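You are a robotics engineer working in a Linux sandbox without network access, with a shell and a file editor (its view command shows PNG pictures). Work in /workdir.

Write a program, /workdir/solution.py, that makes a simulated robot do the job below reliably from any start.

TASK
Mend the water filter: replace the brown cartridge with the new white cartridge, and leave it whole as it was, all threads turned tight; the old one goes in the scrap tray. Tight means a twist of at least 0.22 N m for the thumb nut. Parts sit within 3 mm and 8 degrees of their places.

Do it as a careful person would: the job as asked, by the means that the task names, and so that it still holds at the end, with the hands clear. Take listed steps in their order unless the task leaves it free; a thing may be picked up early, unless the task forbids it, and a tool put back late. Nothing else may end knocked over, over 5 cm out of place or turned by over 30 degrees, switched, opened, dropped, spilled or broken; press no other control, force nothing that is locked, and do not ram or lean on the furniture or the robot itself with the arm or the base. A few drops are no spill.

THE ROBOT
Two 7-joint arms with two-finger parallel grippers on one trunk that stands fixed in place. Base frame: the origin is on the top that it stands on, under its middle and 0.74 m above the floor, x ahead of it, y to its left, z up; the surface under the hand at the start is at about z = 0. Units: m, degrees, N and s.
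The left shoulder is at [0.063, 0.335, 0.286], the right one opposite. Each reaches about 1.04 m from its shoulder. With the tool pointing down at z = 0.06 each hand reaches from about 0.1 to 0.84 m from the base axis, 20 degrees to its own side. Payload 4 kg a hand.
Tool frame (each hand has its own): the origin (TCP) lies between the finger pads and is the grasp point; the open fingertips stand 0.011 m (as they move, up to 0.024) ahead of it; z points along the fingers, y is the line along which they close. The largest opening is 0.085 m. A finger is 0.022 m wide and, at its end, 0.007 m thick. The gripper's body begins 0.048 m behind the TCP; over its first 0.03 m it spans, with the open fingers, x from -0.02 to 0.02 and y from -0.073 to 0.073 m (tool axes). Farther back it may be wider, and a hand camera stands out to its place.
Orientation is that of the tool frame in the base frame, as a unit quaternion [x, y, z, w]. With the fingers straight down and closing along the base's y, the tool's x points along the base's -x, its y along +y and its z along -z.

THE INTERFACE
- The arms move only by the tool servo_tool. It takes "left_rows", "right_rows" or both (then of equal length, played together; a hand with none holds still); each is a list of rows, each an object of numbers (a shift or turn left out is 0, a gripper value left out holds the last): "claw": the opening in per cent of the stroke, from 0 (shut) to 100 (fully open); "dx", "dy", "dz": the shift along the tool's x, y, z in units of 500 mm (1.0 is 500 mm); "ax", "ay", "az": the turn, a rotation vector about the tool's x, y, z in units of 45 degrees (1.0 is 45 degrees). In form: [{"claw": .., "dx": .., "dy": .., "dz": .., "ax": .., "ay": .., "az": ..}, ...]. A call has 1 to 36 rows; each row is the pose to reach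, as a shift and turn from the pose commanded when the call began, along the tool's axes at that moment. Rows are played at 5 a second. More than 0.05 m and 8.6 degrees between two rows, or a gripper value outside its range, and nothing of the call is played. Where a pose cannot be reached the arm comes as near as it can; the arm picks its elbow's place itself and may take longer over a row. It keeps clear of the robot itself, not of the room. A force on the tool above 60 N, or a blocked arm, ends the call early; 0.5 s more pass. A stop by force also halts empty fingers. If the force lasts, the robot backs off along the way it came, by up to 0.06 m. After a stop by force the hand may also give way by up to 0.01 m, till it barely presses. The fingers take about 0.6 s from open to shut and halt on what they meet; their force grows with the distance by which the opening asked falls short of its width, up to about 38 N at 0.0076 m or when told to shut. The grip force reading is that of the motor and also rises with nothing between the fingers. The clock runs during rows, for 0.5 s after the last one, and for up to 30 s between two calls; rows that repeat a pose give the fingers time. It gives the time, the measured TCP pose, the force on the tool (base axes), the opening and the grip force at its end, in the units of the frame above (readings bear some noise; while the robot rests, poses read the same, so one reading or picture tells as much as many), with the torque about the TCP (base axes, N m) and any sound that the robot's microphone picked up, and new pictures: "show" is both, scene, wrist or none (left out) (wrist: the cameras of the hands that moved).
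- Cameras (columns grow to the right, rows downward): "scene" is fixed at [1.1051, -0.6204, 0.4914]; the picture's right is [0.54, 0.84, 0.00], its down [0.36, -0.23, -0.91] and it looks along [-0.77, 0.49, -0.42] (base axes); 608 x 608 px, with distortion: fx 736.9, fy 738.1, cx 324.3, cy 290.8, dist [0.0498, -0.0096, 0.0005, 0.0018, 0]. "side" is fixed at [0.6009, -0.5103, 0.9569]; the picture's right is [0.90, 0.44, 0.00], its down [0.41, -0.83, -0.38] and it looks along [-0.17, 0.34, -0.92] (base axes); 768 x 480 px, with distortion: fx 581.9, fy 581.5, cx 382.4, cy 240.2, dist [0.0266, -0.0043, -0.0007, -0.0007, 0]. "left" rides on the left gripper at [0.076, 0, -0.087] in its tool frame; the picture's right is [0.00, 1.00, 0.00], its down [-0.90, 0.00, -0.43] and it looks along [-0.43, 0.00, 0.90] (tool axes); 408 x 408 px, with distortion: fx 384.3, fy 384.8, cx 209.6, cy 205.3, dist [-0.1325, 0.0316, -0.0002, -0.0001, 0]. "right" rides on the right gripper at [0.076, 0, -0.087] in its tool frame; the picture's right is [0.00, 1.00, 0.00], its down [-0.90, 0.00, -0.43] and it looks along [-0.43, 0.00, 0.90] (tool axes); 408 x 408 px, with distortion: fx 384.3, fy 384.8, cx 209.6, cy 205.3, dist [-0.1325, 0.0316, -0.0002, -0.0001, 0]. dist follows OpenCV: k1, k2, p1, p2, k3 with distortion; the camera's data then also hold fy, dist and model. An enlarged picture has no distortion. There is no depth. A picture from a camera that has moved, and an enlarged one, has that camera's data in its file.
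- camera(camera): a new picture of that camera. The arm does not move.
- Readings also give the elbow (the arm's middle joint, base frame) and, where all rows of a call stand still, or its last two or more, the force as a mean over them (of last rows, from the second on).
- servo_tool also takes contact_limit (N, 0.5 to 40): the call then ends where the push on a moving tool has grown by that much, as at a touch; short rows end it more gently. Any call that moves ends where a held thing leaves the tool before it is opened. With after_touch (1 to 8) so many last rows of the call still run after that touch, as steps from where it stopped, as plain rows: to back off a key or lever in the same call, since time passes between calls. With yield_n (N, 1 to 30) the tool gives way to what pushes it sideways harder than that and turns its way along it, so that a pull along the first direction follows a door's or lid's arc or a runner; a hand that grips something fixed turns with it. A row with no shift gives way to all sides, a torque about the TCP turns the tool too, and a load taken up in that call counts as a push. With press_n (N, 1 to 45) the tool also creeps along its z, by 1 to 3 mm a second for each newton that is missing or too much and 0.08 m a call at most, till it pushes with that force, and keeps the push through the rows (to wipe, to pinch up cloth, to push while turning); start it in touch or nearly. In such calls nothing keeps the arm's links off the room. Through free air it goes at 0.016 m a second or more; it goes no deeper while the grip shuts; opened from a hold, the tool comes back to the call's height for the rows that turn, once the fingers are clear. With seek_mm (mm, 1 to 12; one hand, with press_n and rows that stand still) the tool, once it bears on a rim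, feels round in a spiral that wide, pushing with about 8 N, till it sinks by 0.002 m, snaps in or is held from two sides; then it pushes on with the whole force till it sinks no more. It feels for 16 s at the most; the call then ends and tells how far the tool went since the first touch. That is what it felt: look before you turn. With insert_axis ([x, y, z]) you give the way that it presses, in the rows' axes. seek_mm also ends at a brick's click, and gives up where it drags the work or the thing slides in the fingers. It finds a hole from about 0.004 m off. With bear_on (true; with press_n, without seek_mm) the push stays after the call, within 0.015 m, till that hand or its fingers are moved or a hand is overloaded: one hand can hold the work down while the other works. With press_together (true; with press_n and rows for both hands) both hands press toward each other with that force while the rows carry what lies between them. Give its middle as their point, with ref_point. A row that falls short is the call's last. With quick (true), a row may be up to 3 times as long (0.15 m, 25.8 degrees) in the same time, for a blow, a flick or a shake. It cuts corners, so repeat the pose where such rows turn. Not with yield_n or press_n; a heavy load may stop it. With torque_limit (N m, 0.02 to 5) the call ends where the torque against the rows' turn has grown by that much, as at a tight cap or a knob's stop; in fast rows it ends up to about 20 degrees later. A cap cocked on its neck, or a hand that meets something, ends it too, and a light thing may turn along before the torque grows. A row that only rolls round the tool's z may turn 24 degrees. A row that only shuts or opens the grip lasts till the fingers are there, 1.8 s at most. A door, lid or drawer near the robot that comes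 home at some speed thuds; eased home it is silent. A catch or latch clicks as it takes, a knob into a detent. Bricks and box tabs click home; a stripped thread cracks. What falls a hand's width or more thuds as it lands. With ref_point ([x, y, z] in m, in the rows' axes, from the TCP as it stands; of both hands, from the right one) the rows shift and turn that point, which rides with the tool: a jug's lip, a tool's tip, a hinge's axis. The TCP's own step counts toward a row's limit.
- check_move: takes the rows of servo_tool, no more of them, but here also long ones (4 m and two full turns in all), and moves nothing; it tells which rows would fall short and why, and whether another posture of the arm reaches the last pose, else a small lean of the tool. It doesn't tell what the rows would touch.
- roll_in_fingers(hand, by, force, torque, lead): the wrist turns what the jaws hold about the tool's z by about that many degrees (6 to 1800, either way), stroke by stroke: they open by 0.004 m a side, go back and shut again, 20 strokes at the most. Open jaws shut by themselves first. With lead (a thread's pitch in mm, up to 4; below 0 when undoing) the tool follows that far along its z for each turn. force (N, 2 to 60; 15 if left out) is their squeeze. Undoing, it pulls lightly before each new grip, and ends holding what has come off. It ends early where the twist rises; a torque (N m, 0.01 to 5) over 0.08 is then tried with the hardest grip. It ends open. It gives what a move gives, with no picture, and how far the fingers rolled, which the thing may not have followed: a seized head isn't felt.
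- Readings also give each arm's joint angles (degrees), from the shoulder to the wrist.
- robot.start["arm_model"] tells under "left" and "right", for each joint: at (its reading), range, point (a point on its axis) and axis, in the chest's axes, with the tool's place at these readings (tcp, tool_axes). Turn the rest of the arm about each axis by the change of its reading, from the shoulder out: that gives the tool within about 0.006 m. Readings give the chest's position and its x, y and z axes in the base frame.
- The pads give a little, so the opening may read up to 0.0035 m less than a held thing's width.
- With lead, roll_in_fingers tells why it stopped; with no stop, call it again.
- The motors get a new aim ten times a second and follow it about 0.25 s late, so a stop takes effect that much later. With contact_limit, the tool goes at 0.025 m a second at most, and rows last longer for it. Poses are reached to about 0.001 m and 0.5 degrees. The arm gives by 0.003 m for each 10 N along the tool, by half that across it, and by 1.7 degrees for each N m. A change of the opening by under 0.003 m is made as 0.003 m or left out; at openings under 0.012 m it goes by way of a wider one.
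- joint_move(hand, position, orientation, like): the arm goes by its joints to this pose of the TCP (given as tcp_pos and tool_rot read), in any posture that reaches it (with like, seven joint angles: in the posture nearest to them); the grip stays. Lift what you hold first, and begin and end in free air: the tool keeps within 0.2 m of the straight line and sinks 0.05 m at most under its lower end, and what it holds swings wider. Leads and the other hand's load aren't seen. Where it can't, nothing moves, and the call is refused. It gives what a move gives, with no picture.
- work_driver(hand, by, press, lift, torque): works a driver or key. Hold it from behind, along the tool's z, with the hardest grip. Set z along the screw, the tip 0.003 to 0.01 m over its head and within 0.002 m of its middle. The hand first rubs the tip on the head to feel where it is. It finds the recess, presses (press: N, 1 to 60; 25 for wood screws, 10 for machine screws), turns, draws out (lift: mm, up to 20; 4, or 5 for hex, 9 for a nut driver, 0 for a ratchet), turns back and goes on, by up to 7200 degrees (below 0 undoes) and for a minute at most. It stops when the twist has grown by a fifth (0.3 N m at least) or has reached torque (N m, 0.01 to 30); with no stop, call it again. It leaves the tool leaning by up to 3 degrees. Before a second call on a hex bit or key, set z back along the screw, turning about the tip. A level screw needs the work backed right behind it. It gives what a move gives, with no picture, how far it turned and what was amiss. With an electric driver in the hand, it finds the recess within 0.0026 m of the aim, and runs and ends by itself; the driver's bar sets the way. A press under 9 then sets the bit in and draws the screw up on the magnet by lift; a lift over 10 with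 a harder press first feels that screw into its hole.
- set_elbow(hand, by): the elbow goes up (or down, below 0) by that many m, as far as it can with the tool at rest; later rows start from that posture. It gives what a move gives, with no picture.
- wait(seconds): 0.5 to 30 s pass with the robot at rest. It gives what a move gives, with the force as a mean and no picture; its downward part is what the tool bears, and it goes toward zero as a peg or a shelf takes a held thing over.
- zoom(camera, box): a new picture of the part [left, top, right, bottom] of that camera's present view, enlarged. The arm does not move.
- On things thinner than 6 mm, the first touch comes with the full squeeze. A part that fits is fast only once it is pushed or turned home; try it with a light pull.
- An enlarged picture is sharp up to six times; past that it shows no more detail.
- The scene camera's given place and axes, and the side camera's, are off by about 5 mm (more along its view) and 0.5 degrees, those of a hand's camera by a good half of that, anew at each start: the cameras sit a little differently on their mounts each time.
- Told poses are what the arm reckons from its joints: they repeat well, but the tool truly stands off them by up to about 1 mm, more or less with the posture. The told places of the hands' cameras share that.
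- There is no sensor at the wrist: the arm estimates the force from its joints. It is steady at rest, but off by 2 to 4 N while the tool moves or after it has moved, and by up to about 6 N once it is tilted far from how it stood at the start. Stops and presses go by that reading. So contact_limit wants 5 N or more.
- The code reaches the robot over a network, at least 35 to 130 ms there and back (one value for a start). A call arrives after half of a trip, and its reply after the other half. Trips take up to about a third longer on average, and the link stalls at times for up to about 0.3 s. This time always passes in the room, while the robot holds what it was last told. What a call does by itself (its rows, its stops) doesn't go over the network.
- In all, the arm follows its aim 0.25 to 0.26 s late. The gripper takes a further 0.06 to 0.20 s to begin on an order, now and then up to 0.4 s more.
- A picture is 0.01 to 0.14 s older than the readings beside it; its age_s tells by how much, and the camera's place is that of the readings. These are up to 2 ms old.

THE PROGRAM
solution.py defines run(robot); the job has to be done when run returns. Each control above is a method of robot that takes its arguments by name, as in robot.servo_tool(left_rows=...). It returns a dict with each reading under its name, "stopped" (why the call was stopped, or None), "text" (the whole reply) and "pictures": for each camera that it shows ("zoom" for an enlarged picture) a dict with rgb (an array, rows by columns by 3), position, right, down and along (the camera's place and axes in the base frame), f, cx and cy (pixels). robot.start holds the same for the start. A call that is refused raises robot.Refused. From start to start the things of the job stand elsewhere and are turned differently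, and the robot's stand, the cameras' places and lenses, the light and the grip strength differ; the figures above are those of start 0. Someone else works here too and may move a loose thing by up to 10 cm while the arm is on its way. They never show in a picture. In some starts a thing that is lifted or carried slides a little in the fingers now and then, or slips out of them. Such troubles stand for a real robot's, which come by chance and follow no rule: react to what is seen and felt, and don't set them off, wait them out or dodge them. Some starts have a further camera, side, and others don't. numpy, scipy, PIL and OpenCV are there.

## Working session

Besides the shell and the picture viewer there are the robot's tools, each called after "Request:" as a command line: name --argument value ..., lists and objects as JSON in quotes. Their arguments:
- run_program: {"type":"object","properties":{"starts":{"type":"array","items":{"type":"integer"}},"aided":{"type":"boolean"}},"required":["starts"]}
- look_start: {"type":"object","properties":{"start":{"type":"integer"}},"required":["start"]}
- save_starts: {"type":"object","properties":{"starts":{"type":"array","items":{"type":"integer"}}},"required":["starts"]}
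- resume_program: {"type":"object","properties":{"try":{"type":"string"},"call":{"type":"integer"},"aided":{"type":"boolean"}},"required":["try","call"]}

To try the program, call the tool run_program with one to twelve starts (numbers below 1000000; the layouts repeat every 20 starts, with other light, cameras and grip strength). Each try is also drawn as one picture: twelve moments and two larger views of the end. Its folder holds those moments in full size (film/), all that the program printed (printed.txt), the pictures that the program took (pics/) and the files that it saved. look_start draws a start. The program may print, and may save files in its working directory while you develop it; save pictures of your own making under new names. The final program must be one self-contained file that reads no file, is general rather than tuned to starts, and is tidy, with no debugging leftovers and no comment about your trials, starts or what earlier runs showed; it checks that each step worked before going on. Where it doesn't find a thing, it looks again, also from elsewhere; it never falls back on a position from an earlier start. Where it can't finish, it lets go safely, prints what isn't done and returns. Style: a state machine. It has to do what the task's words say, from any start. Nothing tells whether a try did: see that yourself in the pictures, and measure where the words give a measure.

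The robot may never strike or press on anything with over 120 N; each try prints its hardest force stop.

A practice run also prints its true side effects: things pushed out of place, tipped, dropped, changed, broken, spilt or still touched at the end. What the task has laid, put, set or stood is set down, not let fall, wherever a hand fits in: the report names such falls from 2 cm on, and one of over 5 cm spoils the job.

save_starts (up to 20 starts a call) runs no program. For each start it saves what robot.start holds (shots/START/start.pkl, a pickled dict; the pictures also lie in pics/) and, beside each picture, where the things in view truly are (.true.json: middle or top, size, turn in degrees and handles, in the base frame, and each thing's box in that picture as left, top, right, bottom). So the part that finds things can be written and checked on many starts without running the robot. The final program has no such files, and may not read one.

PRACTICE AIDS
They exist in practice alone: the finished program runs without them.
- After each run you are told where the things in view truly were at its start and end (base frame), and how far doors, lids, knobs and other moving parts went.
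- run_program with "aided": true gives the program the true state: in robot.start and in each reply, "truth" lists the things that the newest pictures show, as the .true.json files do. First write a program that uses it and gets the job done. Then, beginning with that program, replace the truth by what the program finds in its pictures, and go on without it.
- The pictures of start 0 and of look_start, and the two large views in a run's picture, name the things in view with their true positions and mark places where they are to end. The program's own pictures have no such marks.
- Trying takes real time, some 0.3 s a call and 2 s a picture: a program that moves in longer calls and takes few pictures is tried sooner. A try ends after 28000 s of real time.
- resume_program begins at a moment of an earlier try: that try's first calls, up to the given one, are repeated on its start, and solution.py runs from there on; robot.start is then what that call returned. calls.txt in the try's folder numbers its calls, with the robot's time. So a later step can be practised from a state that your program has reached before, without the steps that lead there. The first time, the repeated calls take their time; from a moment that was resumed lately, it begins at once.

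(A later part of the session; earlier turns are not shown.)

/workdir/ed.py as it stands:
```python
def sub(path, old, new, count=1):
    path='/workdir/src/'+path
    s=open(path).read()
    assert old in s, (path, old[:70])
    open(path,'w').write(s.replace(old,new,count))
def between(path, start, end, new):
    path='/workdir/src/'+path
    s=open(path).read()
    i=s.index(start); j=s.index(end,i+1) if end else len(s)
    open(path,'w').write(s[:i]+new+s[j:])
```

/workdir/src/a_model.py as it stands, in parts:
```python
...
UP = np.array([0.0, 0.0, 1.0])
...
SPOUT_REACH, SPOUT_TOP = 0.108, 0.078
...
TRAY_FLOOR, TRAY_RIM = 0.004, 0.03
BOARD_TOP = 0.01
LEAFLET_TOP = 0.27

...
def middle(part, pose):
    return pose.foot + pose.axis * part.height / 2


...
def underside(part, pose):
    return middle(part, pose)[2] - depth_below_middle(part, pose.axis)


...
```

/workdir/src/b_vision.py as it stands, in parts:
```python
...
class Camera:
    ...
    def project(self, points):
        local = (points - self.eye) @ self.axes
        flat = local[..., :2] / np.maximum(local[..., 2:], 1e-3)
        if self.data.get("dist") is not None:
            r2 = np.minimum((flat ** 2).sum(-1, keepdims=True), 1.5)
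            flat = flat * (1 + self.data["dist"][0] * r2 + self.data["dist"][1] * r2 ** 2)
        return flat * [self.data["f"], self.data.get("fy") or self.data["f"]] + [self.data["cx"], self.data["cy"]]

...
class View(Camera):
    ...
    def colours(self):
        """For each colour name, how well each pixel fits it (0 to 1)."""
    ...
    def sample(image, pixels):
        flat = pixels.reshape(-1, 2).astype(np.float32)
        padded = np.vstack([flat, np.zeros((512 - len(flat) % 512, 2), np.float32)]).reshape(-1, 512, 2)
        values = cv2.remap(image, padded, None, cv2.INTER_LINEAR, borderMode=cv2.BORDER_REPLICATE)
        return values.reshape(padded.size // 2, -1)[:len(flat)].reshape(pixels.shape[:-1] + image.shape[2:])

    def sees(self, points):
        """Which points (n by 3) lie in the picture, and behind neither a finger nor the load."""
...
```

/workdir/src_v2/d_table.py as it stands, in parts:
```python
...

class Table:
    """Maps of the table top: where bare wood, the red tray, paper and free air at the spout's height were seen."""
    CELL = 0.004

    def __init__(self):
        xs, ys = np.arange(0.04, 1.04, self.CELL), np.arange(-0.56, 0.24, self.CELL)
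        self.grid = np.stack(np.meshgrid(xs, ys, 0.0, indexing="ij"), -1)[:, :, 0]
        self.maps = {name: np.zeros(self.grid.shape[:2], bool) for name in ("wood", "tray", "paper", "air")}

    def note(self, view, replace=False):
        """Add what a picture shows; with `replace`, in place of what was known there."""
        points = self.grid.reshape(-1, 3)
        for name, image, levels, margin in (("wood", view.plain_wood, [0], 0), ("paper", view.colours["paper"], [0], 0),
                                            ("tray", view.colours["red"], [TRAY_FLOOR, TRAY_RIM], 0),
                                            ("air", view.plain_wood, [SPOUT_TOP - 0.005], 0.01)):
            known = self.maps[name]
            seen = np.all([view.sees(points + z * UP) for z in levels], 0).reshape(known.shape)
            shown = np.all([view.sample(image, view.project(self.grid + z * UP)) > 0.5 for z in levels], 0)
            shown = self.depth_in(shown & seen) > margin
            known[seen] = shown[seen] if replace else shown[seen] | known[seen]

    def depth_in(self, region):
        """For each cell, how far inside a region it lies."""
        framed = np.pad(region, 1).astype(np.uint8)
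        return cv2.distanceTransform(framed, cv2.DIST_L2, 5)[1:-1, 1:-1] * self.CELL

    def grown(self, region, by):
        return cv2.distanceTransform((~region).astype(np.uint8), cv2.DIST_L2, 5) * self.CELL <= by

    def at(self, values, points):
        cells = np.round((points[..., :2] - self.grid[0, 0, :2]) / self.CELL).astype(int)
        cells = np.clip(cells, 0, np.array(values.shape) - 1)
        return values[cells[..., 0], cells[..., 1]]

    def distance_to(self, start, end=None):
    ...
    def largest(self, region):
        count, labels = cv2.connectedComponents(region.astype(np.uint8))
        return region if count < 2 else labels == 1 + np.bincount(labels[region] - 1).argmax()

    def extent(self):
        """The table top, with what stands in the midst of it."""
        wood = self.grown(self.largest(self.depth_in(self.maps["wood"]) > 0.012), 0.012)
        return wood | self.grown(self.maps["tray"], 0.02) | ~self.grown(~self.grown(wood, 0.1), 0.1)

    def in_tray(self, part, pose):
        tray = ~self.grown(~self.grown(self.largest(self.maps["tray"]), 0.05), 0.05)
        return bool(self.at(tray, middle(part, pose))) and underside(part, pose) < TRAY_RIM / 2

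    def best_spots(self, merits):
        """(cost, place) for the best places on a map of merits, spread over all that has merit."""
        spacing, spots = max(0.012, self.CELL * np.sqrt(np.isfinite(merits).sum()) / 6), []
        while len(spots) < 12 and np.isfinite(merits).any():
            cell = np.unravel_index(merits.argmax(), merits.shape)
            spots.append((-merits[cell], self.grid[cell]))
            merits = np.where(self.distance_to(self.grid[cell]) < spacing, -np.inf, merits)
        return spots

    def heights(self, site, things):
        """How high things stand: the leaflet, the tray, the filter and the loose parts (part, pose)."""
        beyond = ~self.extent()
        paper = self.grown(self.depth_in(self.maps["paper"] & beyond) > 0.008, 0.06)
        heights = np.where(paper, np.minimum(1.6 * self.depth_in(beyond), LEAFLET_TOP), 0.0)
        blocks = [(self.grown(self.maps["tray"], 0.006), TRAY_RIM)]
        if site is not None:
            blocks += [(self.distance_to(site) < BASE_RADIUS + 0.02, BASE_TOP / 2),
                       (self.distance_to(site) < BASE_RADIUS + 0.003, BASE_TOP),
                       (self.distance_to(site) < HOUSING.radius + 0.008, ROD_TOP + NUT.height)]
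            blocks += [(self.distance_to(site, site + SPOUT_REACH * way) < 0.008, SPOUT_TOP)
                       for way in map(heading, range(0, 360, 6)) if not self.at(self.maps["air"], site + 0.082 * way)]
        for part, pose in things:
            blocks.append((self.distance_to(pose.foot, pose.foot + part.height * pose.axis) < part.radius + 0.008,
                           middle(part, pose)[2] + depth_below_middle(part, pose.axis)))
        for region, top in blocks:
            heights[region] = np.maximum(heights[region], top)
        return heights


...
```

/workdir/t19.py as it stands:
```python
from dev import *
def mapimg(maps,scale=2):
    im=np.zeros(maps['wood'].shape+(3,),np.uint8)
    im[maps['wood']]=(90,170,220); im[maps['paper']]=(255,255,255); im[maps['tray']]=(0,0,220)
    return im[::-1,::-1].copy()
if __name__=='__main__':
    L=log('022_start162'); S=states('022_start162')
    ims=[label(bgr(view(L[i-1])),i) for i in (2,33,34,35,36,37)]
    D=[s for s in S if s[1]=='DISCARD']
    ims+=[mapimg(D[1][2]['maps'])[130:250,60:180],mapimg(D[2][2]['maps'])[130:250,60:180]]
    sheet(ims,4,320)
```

```bash
cd /workdir && sed -n 331,630p src/e_job.py; cat src/z_log.py; cat x_drop.py
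```

```text
            if self.foot_height() < seat + 0.0025:
                return
            self.arm.play([row()] * 5, press_n=8, seek_mm=3)
        raise Setback(f"the {part.name} did not go down to its seat")

    def nut_grasp(self):
        """The nut's pose on the rod, and where the TCP goes to take it."""
        pose = Pose(self.site + (NUT.seat + self.nut_rise) * UP, UP)
        return pose, grasp_tcp(NUT, pose, hand_axes(0))

    def go_to_nut(self, yaw):
        """Take hold of the nut on the rod, with the hand turned by `yaw` from its easiest attitude."""
        self.over_filter(lambda: self.above_rod(0.19, yaw), open_gap(NUT))
        pose, tcp = self.nut_grasp()
        self.take(NUT, pose, tcp, hand_axes(outward(self.site) + yaw))
        self.held = None

    def regrip_nut(self, turned):
        """After a stroke of so many degrees, open, go back and take the nut again."""
        self.nut_rise = float(np.clip(self.nut_rise + PITCH * turned / 360, 0, THREAD + 0.002))
        if self.arm.roll(-turned, gap=open_gap(NUT)):
            raise Setback(self.arm.reply["stopped"])
        self.arm.move(on_table(self.arm.tcp) + self.nut_grasp()[1][2] * UP, gap=0)
        self.arm.set_gap(0)
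        if not self.gripping(NUT):
            raise Setback("the fingers missed the thumb nut")

    def comes_free(self):
        """Try what is in the fingers with a light pull, and go back if it is fast."""
        start = self.arm.tcp
        fast = self.arm.feel(start + 0.007 * UP, step=0.001)
        note("pull", fast, round((self.arm.tcp[2] - start[2]) * 1000, 1), round(self.nut_rise * 1000, 1))
        if fast:
            self.arm.move(start)
        return not fast

    def lift_off(self):
        """Draw the held part off the rod."""
        self.arm.move(self.arm.tcp + (ROD_TOP + 0.015 - self.foot_height()) * UP, step=0.012, rest=True)
        self.stack.remove(self.held[0])
        self.check_hold()

    def wanted(self):
        """The part that has to go on the rod next, if any."""
        if OLD not in self.stack and self.discarded and len(self.stack) < len(MENDED):
            return MENDED[len(self.stack)]
        return None

    # -------------------------------------------------------------- the states

    def make_room(self):
        """Move the idle hand aside, and bring the working arm into an easy posture."""
        idle = Arm(self.robot, "left")
        idle.move(idle.tcp + 0.06 * UP)
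        idle.move(IDLE_PLACE)
        self.arm.unwind()
        return State.SURVEY

    def survey(self):
        """Map the table and find the filter."""
        views = self.map_table()
        self.eye.cast = np.median([view.cast for view in views], axis=0)
        views = itertools.chain(views[-1:], self.views_from(SURVEY[3:] + SURVEY[:2]))
        self.site, self.surveyed = on_table(self.search(assembly(self.stack, self.nut_rise), views).foot), True
        return State.CHOOSE

    def calibrate(self):
        """Find how the camera really sits on the hand, from pictures of the filter at three rolls of the wrist."""
        self.over_filter(lambda: self.above_rod(0.27))
        views = [self.look(self.site + 0.07 * UP, 0.09)]
        self.arm.move(self.site + 0.19 * UP, rest=True)
        for degrees in (0, 115, -230):
            if degrees:
                self.arm.roll_wrist(degrees)
                self.arm.move(self.arm.tcp, rest=True)
            views.append(self.look(self.site + NUT.seat * UP, 0.05))
        self.arm.roll_wrist(115)
        fit = fit_mount(views, assembly(self.stack).shape, self.site)
        note("mount", (fit.pose.foot * 1000).round(1), (fit.values[3:6] * 1000).round(1), np.degrees(fit.values[6:]).round(2), f"{fit.edges:.2f}")
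        if fit.edges < 0.65:
            raise Setback("the pictures of the filter do not agree")
        self.eye.mount, self.site, self.calibrated = fit.values[3:], on_table(fit.pose.foot), True
        return State.CHOOSE

    def choose(self):
        """Decide from what is known what has to be done next."""
        if not self.surveyed:
            return State.SURVEY
        if not self.calibrated:
            return State.CALIBRATE
        if self.held:
            if self.held_squarely() and self.held[0] in (OLD, self.wanted()):
                return State.DISCARD if self.held[0] == OLD else State.FIT
            return State.PARK
        if None in self.loose.values():
            return State.FIND
        if OLD in self.stack:
            return State.UNSCREW if NUT in self.stack else State.TAKE_OFF
        if self.stack != MENDED or not self.discarded:
            return State.FETCH
        return State.INSPECT if self.tight else State.SCREW_DOWN

    def unscrew(self):
        """Turn the nut off the rod, stroke by stroke, and lift it away."""
        self.go_to_nut(-NUT_STROKE / 2)
        self.tight = False
        for _ in range(36):
            nearly_off = self.nut_rise > 0.75 * THREAD
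            if self.arm.roll(NUT_STROKE, rate=12, torque_limit=STIFF) if nearly_off else self.arm.roll(NUT_STROKE):
                raise Setback("the thumb nut could not be turned")
            grip_height = self.arm.tcp[2] - self.nut_grasp()[0].foot[2]
            if nearly_off and self.comes_free():
                self.held, self.nut_rise = (NUT, Pose(grip_height * UP, -UP)), THREAD
                self.lift_off()
                return State.CHOOSE
            self.regrip_nut(NUT_STROKE)
        raise Setback("the thumb nut does not come off")

    def take_off(self):
        """Take the top part of the stack and draw it off the rod."""
        part = self.stack[-1]
        self.over_filter(lambda: self.above_rod(0.18), open_gap(part))
        pose, axes = Pose(self.site + part.seat * UP, UP), hand_axes(outward(self.site))
        self.take(part, pose, grasp_tcp(part, pose, axes), axes)
        if not self.comes_free():
            self.held = None
            raise Setback(f"the {part.name} is fast")
        self.lift_off()
        return State.CHOOSE

    def find(self):
        """Look for a part whose place is not known: on the rod, where it went missing, and all over the table."""
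        part = next(part for part, pose in self.loose.items() if pose is None)
        viewpoints = SURVEY
        if self.lost_at is not None:
            if np.linalg.norm(on_table(self.lost_at) - self.site) < 0.02 and self.seen_on_rod(part):
                self.stack.append(part)
                del self.loose[part]
                return State.CHOOSE
            viewpoints = ((self.lost_at[:2], 0.38, 0),) + SURVEY
        self.loose[part], self.lost_at = self.search(part, self.views_from(viewpoints)), None
        if part == OLD:
            self.discarded = self.table.in_tray(OLD, self.loose[OLD])
        return State.CHOOSE

    def fetch(self):
        """Take up the part that is needed next, after a last look at it from close by."""
        part = self.wanted() or OLD
        for _ in range(4):
            pose = self.loose[part]
            _, tcp, axes = self.best(self.rated(grasp_options(part, pose), part, self.obstacles(but=part)))
            self.travel(tcp + stand_off(axes), axes, open_gap(part))
            fit = fit_loose(self.look(middle(part, pose), part.height / 2 + 0.03), part, pose)
            note("loose", part.name, (middle(part, fit.pose) * 1000).round(1), fit.pose.axis.round(2), f"{fit.edges:.2f} {fit.colour:.2f}")
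            if not fit.good:
                fit = self.nearby(self.look(), part, middle(part, pose), 0.13)
            if not fit:
                self.loose[part], self.lost_at = None, tcp
                raise Setback(f"the {part.name} is not where it was")
            self.loose[part] = fit.pose
            if (np.linalg.norm(middle(part, fit.pose) - middle(part, pose)) < 0.012
                    and angle_between(fit.pose.axis, pose.axis) < 8):
                break
        else:
            raise Setback(f"the {part.name} keeps moving")
        _, tcp, axes = min(grasp_options(part, fit.pose), key=lambda option: angle_of(option.axes.T @ axes))
        self.take(part, fit.pose, tcp, axes)
        del self.loose[part]
        self.arm.move(drawn_into_reach(self.arm.tcp + 0.025 * UP, axes), step=0.01, rest=True)
        self.check_hold()
        return State.CHOOSE

    def park(self):
        """Set the held part down on the table, for later or to take it afresh."""
        self.put_down(self.table_merits, 0.0, may_lie=True)
        return State.CHOOSE

    def discard(self):
        """Stand the old cartridge in the scrap tray."""
        self.put_down(self.tray_merits, TRAY_FLOOR, may_lie=False)
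        self.discarded = True
        return State.CHOOSE

    def fit(self):
        """Thread the held part over the rod and lower it to its seat."""
        part = self.held[0]
        self.sight_rod()
        if not self.check_hold() or not self.held_squarely():
            return State.PARK
        self.arm.move(*self.threading(ROD_TOP + 0.012))
        self.seat_on_rod()
        if part == NUT:
            return State.START_NUT
        self.stack.append(part)
        self.let_go(part)
        if not self.seen_on_rod(part):
            self.loose[self.stack.pop()], self.lost_at = None, self.site
            raise Setback(f"the {part.name} is not on its seat")
        return State.CHOOSE

    def start_nut(self):
        """Turn the nut, which has just been set on the rod, about its own axis, and see that its thread has caught."""
        pivot = from_tool(self.held[1], self.arm.tcp, self.arm.axes).foot
        swings = [turn(UP, -angle) for angle in np.linspace(0, NUT_STROKE, 17)[1:]]
        poses = [(pivot + swing @ (self.arm.tcp - pivot), swing @ self.arm.axes) for swing in swings]
        stiff = self.arm.play(self.arm.rows_through(poses), torque_limit=STIFF)
        note("start", self.arm.read("tcp_pos"), self.arm.read("contact_force"))
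        if self.comes_free():
            raise Setback("the thumb nut has not caught its thread")
        self.stack.append(NUT)
        self.nut_rise = THREAD - PITCH * NUT_STROKE / 360 * (not stiff)
        self.let_go(NUT)
        return State.SCREW_DOWN

    def screw_down(self):
        """Run the nut most of the way down in quick strokes."""
        self.go_to_nut(NUT_STROKE / 2)
        while self.nut_rise > 1.2 * PITCH and not self.arm.roll(-NUT_STROKE, rate=12, torque_limit=STIFF):
            self.regrip_nut(-NUT_STROKE)
        note("run down to", round(self.nut_rise * 1000, 1))
        return State.TIGHTEN

    def tighten(self):
        """Turn the nut on till it takes the whole twist, and takes it again at a second try."""
        for _ in range(int(self.nut_rise / PITCH) + 3):
            self.tight = self.arm.screw(360, TIGHT) and self.arm.screw(30, TIGHT)
            self.nut_rise = 0.0 if self.tight else max(self.nut_rise - PITCH, 0.0)
            if self.tight:
                self.let_go(NUT)
                return State.CHOOSE
        raise Setback("the thumb nut does not get tight")

    def inspect(self):
        """See that the nut sits on the housing and the old cartridge in the tray, and move clear."""
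        self.over_filter(lambda: self.above_rod(0.2), STROKE)
        if not self.seen_on_rod(NUT):
            self.nut_rise = 0.7 * THREAD
            return State.UNSCREW
        place = middle(OLD, self.loose[OLD])
        self.loose[OLD] = self.search(OLD, self.views_from(((place[:2], 0.36, 0),) + SURVEY))
        self.discarded = self.table.in_tray(OLD, self.loose[OLD])
        if not self.discarded:
            return State.CHOOSE
        print("Done: the white cartridge is in, the thumb nut is tight and the brown cartridge is in the scrap tray.")
        return State.END

    def recover(self):
        """Free the hand, or note that its load is gone, and rise clear of everything."""
        if self.held:
            part = self.held[0]
            self.stack = [seated for seated in self.stack if seated != part]
            if not self.gripping(part):
                self.held, self.loose[part], self.lost_at = None, None, self.arm.tcp
        if not self.held and self.arm.gap > 0.01:
            self.arm.set_gap(self.arm.gap + 0.012)
        rise = max(0.03, 0.16 + self.hang(self.arm.axes) - self.arm.tcp[2]) if self.arm.tcp[2] < 0.3 else 0.0
        clear = drawn_into_reach(self.arm.tcp + rise * UP, self.arm.axes)
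        wound_up = self.arm.wound_up
        self.arm.play(self.arm.rows_to(clear, self.arm.axes, 0.012))
        if wound_up:
            self.arm.unwind()
        return State.CHOOSE

    def give_up(self):
        """Set down what is in the hand, move clear, and tell what is left undone."""
        with contextlib.suppress(Setback, self.robot.Refused):
            self.recover()
            if self.held:
                self.park()
        with contextlib.suppress(Setback, self.robot.Refused):
            if self.held:
                self.arm.feel(on_table(self.arm.tcp), step=0.005)
                self.let_go(self.held[0])
            self.recover()
        undone = [f"the {part.name} is not fitted" for part in MENDED if part not in self.stack]
        undone += ["the thumb nut is not tight"] * (not self.tight)
        undone += ["the brown cartridge is not in the scrap tray"] * (not self.discarded)
        print("Not done:", "; ".join(undone) or "the last check of the work")
        return State.END


def run(robot):
    job, state = Job(robot), State.MAKE_ROOM
    steps = setbacks = 0
    while state is not State.END:
        steps += state is not State.CHOOSE
        if steps > MOST_STEPS or setbacks > MOST_SETBACKS:
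            state = State.GIVE_UP
        try:
            state = getattr(job, state.name.lower())()
        except (Setback, robot.Refused) as trouble:
            print(f"Setback in {state.name}: {trouble}")
            setbacks, state = setbacks + 1, State.RECOVER


# ---- development hooks (not part of the final program)
import pickle, traceback, base64, zlib
LOG = []
NOTE = {'time': 0.0}
TIME_LIMIT = globals().get('TIME_LIMIT', 1300)
_look = Eye.look
def _logged_look(self, point=None, radius=None, load=None):
    v = _look(self, point, radius, load)
    names = [f.name for f in traceback.extract_stack()[-4:-1]]
    data = {k: x for k, x in v.data.items() if k != 'rgb'}
    data['png'] = cv2.imencode('.png', np.asarray(v.data['rgb']))[1]
    with open('log.pkl', 'ab') as f:
        pickle.dump(dict(tag='/'.join(names), pic=data, hand=v.hand, mount=self.mount.copy(), cast=self.cast, time=self.arm.reply['time'],
                    load=v.load and (v.load[0].name, tuple(v.load[1])), point=point, truth=NOTE.get('truth')), f)
    LOG.append(1)
    return v
Eye.look = _logged_look
class _Stop(BaseException): pass
class _Spy:
    def __init__(self, robot): self._r = robot
    def __getattr__(self, name):
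        f = getattr(self._r, name)
        if not callable(f) or name == 'Refused': return f
        def g(**k):
            if NOTE['time'] > TIME_LIMIT or NOTE.get('calls', 0) > 2500: raise _Stop()
            NOTE['calls'] = NOTE.get('calls', 0) + 1
            r = f(**k)
            if r.get('truth'): NOTE['truth'] = r['truth']
            if r.get('time') is not None: NOTE['time'] = r['time']
            NOTE['moves'] = NOTE.get('moves', 0) + 1
            if r.get('stopped') and 'as much as was asked' not in r['stopped']: note('   stopped:', r['stopped'][:110])
            if 'out of reach' in r.get('text', '') and name != 'check_move': note('   short:', [l for l in r['text'].splitlines() if 'out of reach' in l][0][60:200])
            return r
        return g
_PARTS = {p.name: p for p in (OLD, NEW, COLLAR, HOUSING, NUT)}
def _dump(job):
    plain = {k: v for k, v in job.__dict__.items() if k not in ('make_room', 'robot', 'arm', 'eye', 'table', 'stack', 'loose', 'held')}
    lens = {k: v for k, v in job.eye.lens.items() if k != 'rgb'}
    return dict(plain=plain, stack=[p.name for p in job.stack], loose={p.name: q and tuple(q) for p, q in job.loose.items()},
                held=job.held and (job.held[0].name, tuple(job.held[1])), maps=job.table.maps, arm=(job.arm.tcp, job.arm.axes),
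                eye=(job.eye.mount, job.eye.cast, job.eye.offset, job.eye.attitude, lens), reply={k: v for k, v in job.arm.reply.items() if k.startswith('right_') or k in ('time', 'stopped')})
def _restore(robot, d):
    job = object.__new__(Job); job.__dict__.update(d['plain']); job.robot = robot
    job.arm = object.__new__(Arm); job.arm.robot, job.arm.side, job.arm.reply = robot, 'right', d['reply']; job.arm.tcp, job.arm.axes = d['arm']
    job.eye = object.__new__(Eye); job.eye.arm = job.arm
    job.eye.mount, job.eye.cast, job.eye.offset, job.eye.attitude, job.eye.lens = d['eye']; job.eye.lens['rgb'] = np.zeros((408, 408, 3))
    job.table = Table(); job.table.maps = d['maps']
    job.stack = [_PARTS[n] for n in d['stack']]; job.loose = {_PARTS[n]: q and Pose(*q) for n, q in d['loose'].items()}
    job.held = d['held'] and (_PARTS[d['held'][0]], Pose(*d['held'][1]))
    return job
def _hook(state):
    method = getattr(Job, state.name.lower())
    def hooked(self):
        note(f"[{NOTE['time']:.0f}] {state.name} call {NOTE.get('moves', 0)}")
        with open('states.pkl', 'ab') as f:
            pickle.dump((NOTE.get('moves', 0), state.name, base64.b64encode(zlib.compress(pickle.dumps(_dump(self))))), f)
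        return method(self)
    setattr(Job, state.name.lower(), hooked)
for _s in State:
    if _s not in (State.CHOOSE, State.END): _hook(_s)
_run = run
def run(robot):
    global Job
    spy = _Spy(robot)
    if 'RESUME' in globals():
        NOTE['moves'] = RESUME[0]
        job = _restore(spy, pickle.loads(zlib.decompress(base64.b64decode(RESUME[2]))))
        job.make_room = lambda: State[RESUME[1]]
        Job = lambda robot: job
    try:
        _run(spy)
    except _Stop:
        print('DEV STOP')


def note(*words):
    with open('notes.txt', 'a') as f:
        print(*words, f'#{len(LOG)}', file=f)
_print = print
def print(*words, **k):
    if 'file' not in k: note(*words)
    _print(*words, **k)
np.set_printoptions(suppress=True)
MOST_SETBACKS = globals().get('DEV_SETBACKS', 6)
MOST_STEPS = globals().get('DEV_STEPS', 50)

# development: let parts fall now and then
DEV_SETBACKS, DEV_STEPS, TIME_LIMIT = 14, 100, 1900
_DROP = {'rng': None, 'job': None, 'n': 0}
_init, _move = Job.__init__, Arm.move
def _init2(self, robot):
    _init(self, robot); _DROP['job'] = self
    _DROP['rng'] = np.random.default_rng(int(abs(self.arm.tcp).sum() * 1e5))
Job.__init__ = _init2
def _move2(self, tcp, axes=None, step=0.035, gap=None, rest=False):
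    job = _DROP['job']
    if job and job.held and _DROP['n'] < 5 and np.linalg.norm(tcp - self.tcp) > 0.02 and _DROP['rng'].random() < 0.17:
        rows = self.rows_to(tcp, self.axes if axes is None else axes, step)
        k = int(_DROP['rng'].integers(0, len(rows))) + 1
        self.play(rows[:k])
        self.set_gap(2 * job.held[0].radius + 0.005); self.play([row()] * 2); self.set_gap(0)
        _DROP['n'] += 1
        note('DROP', job.held[0].name, self.tcp.round(3))
        raise Setback('dropped on purpose')
    return _move(self, tcp, axes, step, gap, rest)
Arm.move = _move2
```

```bash
cd /workdir && cat ed.py f.sh dev.py t20.py t23.py t17.py; ls runs | tail -30
```

```text
def sub(path, old, new, count=1):
    path='/workdir/src/'+path
    s=open(path).read()
    assert old in s, (path, old[:70])
    open(path,'w').write(s.replace(old,new,count))
def between(path, start, end, new):
    path='/workdir/src/'+path
    s=open(path).read()
    i=s.index(start); j=s.index(end,i+1) if end else len(s)
    open(path,'w').write(s[:i]+new+s[j:])
f () 
{ 
    grep -v -E "^(left_|right_|seek time| #|option|touch|chest)" runs/$1/notes.txt | sed -e 's/stopped in row \([0-9]*\) (right hand): the force on the tool changed.*got/STOP\1/' -e 's/stopped in row . (right hand)://' | cut -c1-150
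}
import pickle,json,glob,time,os,sys
exec(''.join(open(f).read() for f in sorted(glob.glob('src/[a-x]_*.py'))))
np.set_printoptions(precision=2,suppress=True,linewidth=170)
PARTS={p.name:p for p in (OLD,NEW,COLLAR,HOUSING,NUT)}
def draw(view,shape,pose,im=None,col=(0,255,0)):
    im=bgr(view) if im is None else im
    for p in view.edges(shape,pose)[1]: cv2.circle(im,(int(p[0]*8),int(p[1]*8)),5,col,-1,cv2.LINE_AA,3)
    return im
def bgr(view): return np.asarray(view.data['rgb'])[:,:,::-1].copy()
def label(im,t): cv2.putText(im,str(t),(5,25),0,0.8,(0,0,255),2); return im
def sheet(ims,cols,size,out='pics/m.png'):
    ims=[cv2.resize(i,(size,size),interpolation=cv2.INTER_AREA) for i in ims]
    while len(ims)%cols: ims.append(np.zeros_like(ims[0]))
    cv2.imwrite(out,np.vstack([np.hstack(ims[i:i+cols]) for i in range(0,len(ims),cols)]))
def load(s):
    d=pickle.load(open(f'shots/{s}/start.pkl','rb')); T={}
    for f in glob.glob(f'shots/{s}/pics/*.true.json'):
        for t in json.load(open(f))['things']: T.setdefault(t['name'],t)
    return d,T
def log(run):
    L=[]
    with open(sorted(glob.glob(f'runs/*{run}/log.pkl'))[-1],'rb') as f:
        while True:
            try: L.append(pickle.load(f))
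            except EOFError:
                if L and 'cast' not in L[0] and 'map_table' in L[0]['tag']:
                    c=np.median([view(l).cast for l in L[:3]],axis=0)
                    for l in L: l['oldcast']=c
                return L
def view(l,mount=None):
    d=dict(l['pic']); d['rgb']=cv2.imdecode(d['png'],1)
    return View(d,l['mount'] if mount is None else mount,l['hand'],l['load'] and (PARTS[l['load'][0]],Pose(*l['load'][1])),l['cast'] if 'cast' in l else l.get('oldcast'))
def true(l,name):
    for t in l['truth'] or []:
        if t['name']==name: return t

def drawfit(v,shape,pose,im=None):
    im=bgr(v) if im is None else im
    scale=v.pixels_per_metre(pose.foot+pose.axis*shape[0].high)
    marks,px,nm=v.edges(shape,pose,max(0.0012,2.5/scale))
    if len(px)==0: return im
    t,w=v.nearest_edges(px,nm,max(0.0005*scale,1.5))
    ok=w*(abs(((px-t)*nm).sum(1))/max(0.0005*scale,0.9)<1)
    for p,o in zip(px,ok): cv2.circle(im,(int(p[0]*8),int(p[1]*8)),8,(0,int(255*o),int(255*(1-o))),-1,cv2.LINE_AA,3)
    return im
def notes(run): return open(sorted(glob.glob(f'runs/*{run}/notes.txt'))[-1]).read().splitlines()
def states(run):
    import zlib,base64
    S=[]
    with open(sorted(glob.glob(f'runs/*{run}/states.pkl'))[-1],'rb') as f:
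        while True:
            try: s=pickle.load(f)
            except EOFError: return S
            S.append((s[0],s[1],pickle.loads(zlib.decompress(base64.b64decode(s[2])))))
from dev import *
from t19 import mapimg
ims=[]
for run in sys.argv[1].split(','):
    L=log(run); T=Table(); vs=[view(l) for l in L[:3]]
    for v in vs: T.note(v)
    t=true(L[0],'filter leaflet') or true(L[2],'filter leaflet'); b=true(L[2],'filter base')
    h=T.heights(np.array([*b['centre'][:2],0]),[])
    a=mapimg(T.maps); hm=cv2.applyColorMap((np.clip(h/0.27,0,1)*255).astype(np.uint8)[::-1,::-1],cv2.COLORMAP_JET)
    R=turn(UP,t['yaw']); P=[np.array(t['centre'])+R@[sx*t['size'][0]/2,sy*t['size'][1]/2,0] for sx,sy in ((1,1),(1,-1),(-1,-1),(-1,1))]
    P=np.array([[199-(p[1]+0.56)/0.004,249-(p[0]-0.04)/0.004] for p in P]).astype(np.int32)
    for im in (a,hm): cv2.polylines(im,[P],True,(0,255,0),1)
    ims+=[label(bgr(vs[2]),run[-3:]),a,hm]
sheet(ims,6,213)
from dev import *
for run in sorted(glob.glob('runs/018_*')+glob.glob('runs/022_*')):
    L=log(run[5:]); ls=[dict(l,oldcast=None) for l in L[:3]]
    print(run[-3:],*[view(l).cast for l in ls])
L=log('022_start170')
xs,ys=np.meshgrid(np.arange(-0.03,0.031,0.004),np.arange(-0.03,0.031,0.004))
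ims=[]
for i in range(76,112):
    l=L[i-1]
    if l['point'] is None: continue
    v=view(l); g=np.stack([xs,ys,0*xs+0.003],-1).reshape(-1,3)+on_table(l['point'])
    if np.linalg.norm(l['point'][:2]-[0.462,-0.19])>0.04: continue
    t0=time.time()
    fits=[fit_loose(v,HOUSING,f.pose) for f in detect(v,HOUSING,g)[:3]]
    print(i,[(middle(HOUSING,f.pose)*1000,f.pose.axis,f'{f.edges:.2f} {f.colour:.2f} {f.in_sight:.2f}') for f in fits],time.time()-t0)
    if fits: ims.append(label(drawfit(v,HOUSING.shape,max(fits,key=lambda f:f.score).pose),i))
ims+=[label(bgr(view(L[i-1])),i) for i in (76,78,80)]
sheet(ims,4,320)
# regression: detection of every resting part in every wide picture of the logs
from dev import *
NAMES={'housing':'filter housing'}
runs=sys.argv[1].split(','); parts=[PARTS[n] for n in PARTS if len(sys.argv)<3 or n in sys.argv[2].split(',')]
xs,ys=np.meshgrid(np.arange(0.06,1.0,0.004),np.arange(-0.41,0.06,0.004)); grid=np.stack([xs,ys,0*xs+0.003],-1).reshape(-1,3)
for run in runs:
    for i,l in enumerate(log(run)):
        if 'views_from' not in l['tag']: continue
        v=view(l)
        for p in parts:
            t=true(l,NAMES.get(p.name,p.name)); b=true(l,'filter base')
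            if not t: continue
            c=np.array(t['centre'])
            if c[2]>0.058 or (b and np.linalg.norm(c[:2]-b['centre'][:2])<0.03) or not v.sees(c+np.array([[0,0,0],[.03,0,0],[-.03,0,0],[0,.03,0],[0,-.03,0]])).all(): continue
            t0=time.time(); fits=detect(v,p,grid)
            rank=[k for k,f in enumerate(fits) if np.linalg.norm(middle(p,f.pose)-c)<0.015 and abs(abs(f.pose.axis[2])-abs(np.cos(np.radians(t.get('tilt',0)))))<0.3]
            wrong=[f for k,f in enumerate(fits) if k not in rank]
            print(run,i+1,p.name,'tilt',t.get('tilt'),'rank',rank[:1],rank and f'{fits[rank[0]].edges:.2f} {fits[rank[0]].colour:.2f}','wrong',wrong and f'{wrong[0].score:.2f}',f'{time.time()-t0:.1f}s')
012_start110
012_start113
012_start117
013_start120
013_start124
013_start129
014_start120
014_start124
014_start131
014_start135
015_start120
016_start120
017_start120
018_start141
018_start143
018_start148
018_start149
018_start153
018_start156
019_start141
020_start141
021_start141
022_start162
022_start165
022_start166
022_start167
022_start170
022_start172
023_start162
024_start162
```

```bash
cd /workdir && . ./f.sh; for r in runs/018_* runs/022_*; do n=$(basename $r); f $n | grep -E "^(loose|on rod)" | awk '{print}' ; done | sed 's/  */ /g' | awk '{print $1,$2,$3,$(NF-2),$(NF-1)}' | sort | awk '{k=$1" "$2" "$3; sub(/\[.*/,"",k); a[k]=a[k]" "$4"/"$5} END{for(k in a) print k":"a[k]}' | cut -c1-700
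```

```text
on rod housing: 0.96/1.00 0.98/1.00 0.99/1.00 0.99/1.00 0.99/1.00 1.00/1.00 1.00/1.00 1.00/1.00 1.00/1.00
loose brown cartridge: 0.86/1.00
on rod sealing: 0.96/1.00 0.96/1.00 0.96/1.00 0.96/1.00 0.96/1.00 0.97/1.00 0.97/1.00 0.98/1.00 0.98/1.00 0.98/1.00 0.98/1.00
loose white cartridge: 0.15/0.15 0.86/1.00 0.91/1.00 0.92/1.00 0.92/1.00 0.92/1.00 0.92/1.00 0.93/1.00 0.93/1.00 0.94/1.00 0.94/1.00 0.95/0.93 0.95/0.97 0.95/1.00 0.97/1.00 0.97/1.00 0.97/1.00 0.97/1.00 0.97/1.00 0.98/0.99 0.98/1.00 0.98/1.00 0.98/1.00 0.99/0.98 0.99/1.00 0.99/1.00 0.99/1.00 1.00/0.99 1.00/1.00 1.00/1.00 1.00/1.00 1.00/1.00 1.00/1.00
loose housing : 0.07/0.00 0.50/1.00 0.50/1.00 0.50/1.00 0.50/1.00 0.50/1.00 0.51/1.00 0.51/1.00 0.51/1.00 0.76/1.00 0.78/0.98 0.83/1.00 0.85/1.00 0.85/1.00 0.86/1.00 0.88/1.00 0.89/1.00 0.89/1.00 0.91/1.00 0.92/1.00 0.93/1.00 0.94/0.14 0.94/1.00 0.94/1.00 0.94/1.00 0.95/0.13 0.95/1.00 0.96/1.00 0.96/1.00
loose sealing collar: 0.03/0.00 0.09/0.71 0.16/0.00 0.20/0.00 0.98/1.00 0.98/1.00 0.98/1.00 0.99/1.00 0.99/1.00 0.99/1.00 0.99/1.00 0.99/1.00 0.99/1.00 0.99/1.00 0.99/1.00 0.99/1.00 1.00/1.00 1.00/1.00
on rod white: 0.87/0.90 0.93/0.92 0.93/0.94 0.95/0.94 0.95/1.00 0.96/0.99 0.98/0.92 0.98/0.92 0.98/0.93 0.99/0.97
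loose thumb nut: 0.00/0.21 0.03/0.00 0.17/0.52 0.92/1.00 0.92/1.00 0.93/1.00 0.94/1.00 0.94/1.00 0.95/1.00 0.96/1.00 0.98/1.00 0.98/1.00 0.98/1.00 0.99/1.00 0.99/1.00
on rod thumb: 0.92/1.00 0.93/1.00 0.96/1.00 0.97/1.00 0.98/1.00 0.98/1.00 0.98/1.00 1.00/1.00
on rod brown: 0.71/0.97 0.89/0.92 0.94/0.94 0.94/0.95 0.95/0.97 0.95/1.00 0.96/0.94 0.96/0.96
```

```bash
cd /workdir && python3 - <<'E'
from ed import *
between('d_table.py','class Table:','    def depth_in(', '''class Table:
    """Maps of the table top: where bare wood, the red tray, paper and free air at the spout's height were seen."""
    CELL = 0.004

    def __init__(self, views=()):
        xs, ys = np.arange(0.04, 1.04, self.CELL), np.arange(-0.56, 0.24, self.CELL)
        self.grid = np.stack(np.meshgrid(xs, ys, 0.0, indexing="ij"), -1)[:, :, 0]
        self.maps = {name: np.zeros(self.grid.shape[:2], bool) for name in ("wood", "tray", "paper", "air")}
        for view in views:
            self.note(view)
        self.leaflet = self.leaflet_heights()

    def note(self, view, replace=False):
        """Add what a picture shows; with `replace`, in place of what was known there."""
        points = self.grid.reshape(-1, 3)
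        for name, image, levels, margin in (("wood", view.plain_wood, [0], 0), ("paper", view.colours["paper"], [0], 0),
                                            ("tray", view.colours["red"], [TRAY_FLOOR, TRAY_RIM], 0),
                                            ("air", view.plain_wood, [SPOUT_TOP - 0.005], 0.01)):
            known = self.maps[name]
            seen = np.all([view.sees(points + z * UP) for z in levels], 0).reshape(known.shape)
            shown = np.all([view.sample(image, view.project(self.grid + z * UP)) > 0.5 for z in levels], 0)
            shown = self.depth_in(shown & seen) > margin
            if name == "tray" and (known & seen & ~shown).sum() > max(0.3 * (known & seen).sum(), 60):
                known[:] = False    # it has been moved
            known[seen] = shown[seen] if replace else shown[seen] | known[seen]

''')
sub('d_table.py','''    def at(self, values, points):''','''    def closed(self, region, by):
        """A region with its holes and bays filled, up to that radius."""
        return ~self.grown(~self.grown(region, by), by)

    def at(self, values, points):''')
between('d_table.py','    def extent(self):','    def best_spots(','''    def extent(self):
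        """The table top, with what stands in the midst of it."""
        wood = self.grown(self.largest(self.depth_in(self.maps["wood"]) > 0.012), 0.012)
        return self.closed(wood, 0.1) | self.grown(self.maps["tray"], 0.02)

    def tray(self):
        """The tray, with what lies in it."""
        return self.closed(self.largest(self.maps["tray"]), 0.05)

    def in_tray(self, part, pose):
        return bool(self.at(self.tray(), middle(part, pose))) and underside(part, pose) < TRAY_RIM / 2

    def leaflet_heights(self):
        """The leaflet stands along the left of the work like a roof, and rises away from it."""
        paper = self.depth_in(self.closed(self.maps["paper"], 0.02) & ~self.extent()) > 0.008
        behind = np.cumsum(self.grown(self.largest(paper), 0.012), axis=1) > 0
        return np.minimum(LEAFLET_SLOPE * self.CELL * np.cumsum(behind, axis=1), LEAFLET_TOP)

''')
between('d_table.py','        beyond = ~self.extent()','        if site is not None:','''        heights, tray = self.leaflet.copy(), self.tray()
        blocks = [(tray, TRAY_FLOOR), (self.grown(tray, 0.006) & (self.depth_in(tray) < 0.012), TRAY_RIM)]
''')
sub('a_model.py','LEAFLET_TOP = 0.27','LEAFLET_TOP, LEAFLET_SLOPE = 0.27, 2.0')
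E
sed -i 's/T=Table(); vs=\[view(l) for l in L\[:3\]\]/vs=[view(l) for l in L[:3]]; T=Table(vs)/; /for v in vs: T.note(v)/d' t20.py
python3 t20.py 018_start141,018_start143,018_start148,018_start149,018_start153,018_start156,022_start162,022_start165,022_start166,022_start167,022_start170,022_start172
```

```text
(no output)
```

View /workdir/pics/m.png

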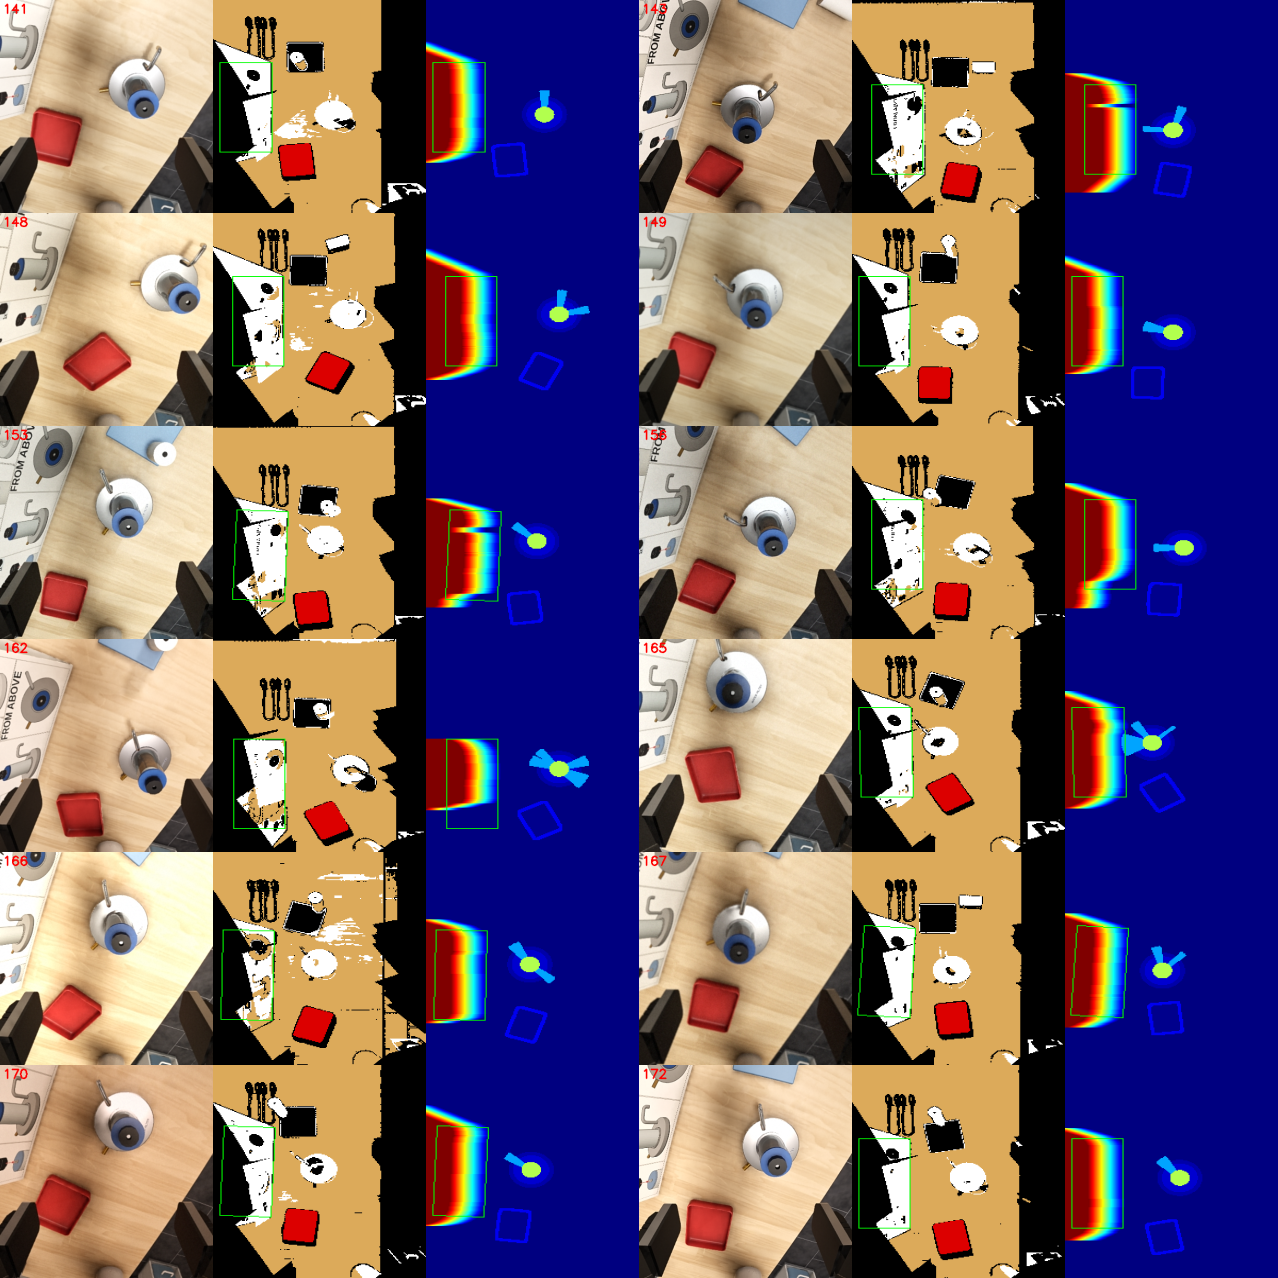

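```bash
cd /workdir && python3 - <<'E'
from ed import *
sub('d_table.py','''        behind = np.cumsum(self.grown(self.largest(paper), 0.012), axis=1) > 0
''','''        behind = self.grown(self.largest(paper), 0.012)[::-1].cumsum(0)[::-1].cumsum(1) > 0
''')
sub('d_table.py','np.cumsum(behind, axis=1)','behind.cumsum(1)')
sub('d_table.py','"""The leaflet stands along the left of the work like a roof, and rises away from it."""','"""The leaflet stands along the left of the work like a roof; it is taken to reach back to the robot."""')
E
python3 t20.py 018_start141,018_start143,018_start148,018_start149,018_start153,018_start156,022_start162,022_start165,022_start166,022_start167,022_start170,022_start172
```

```text
(no output)
```

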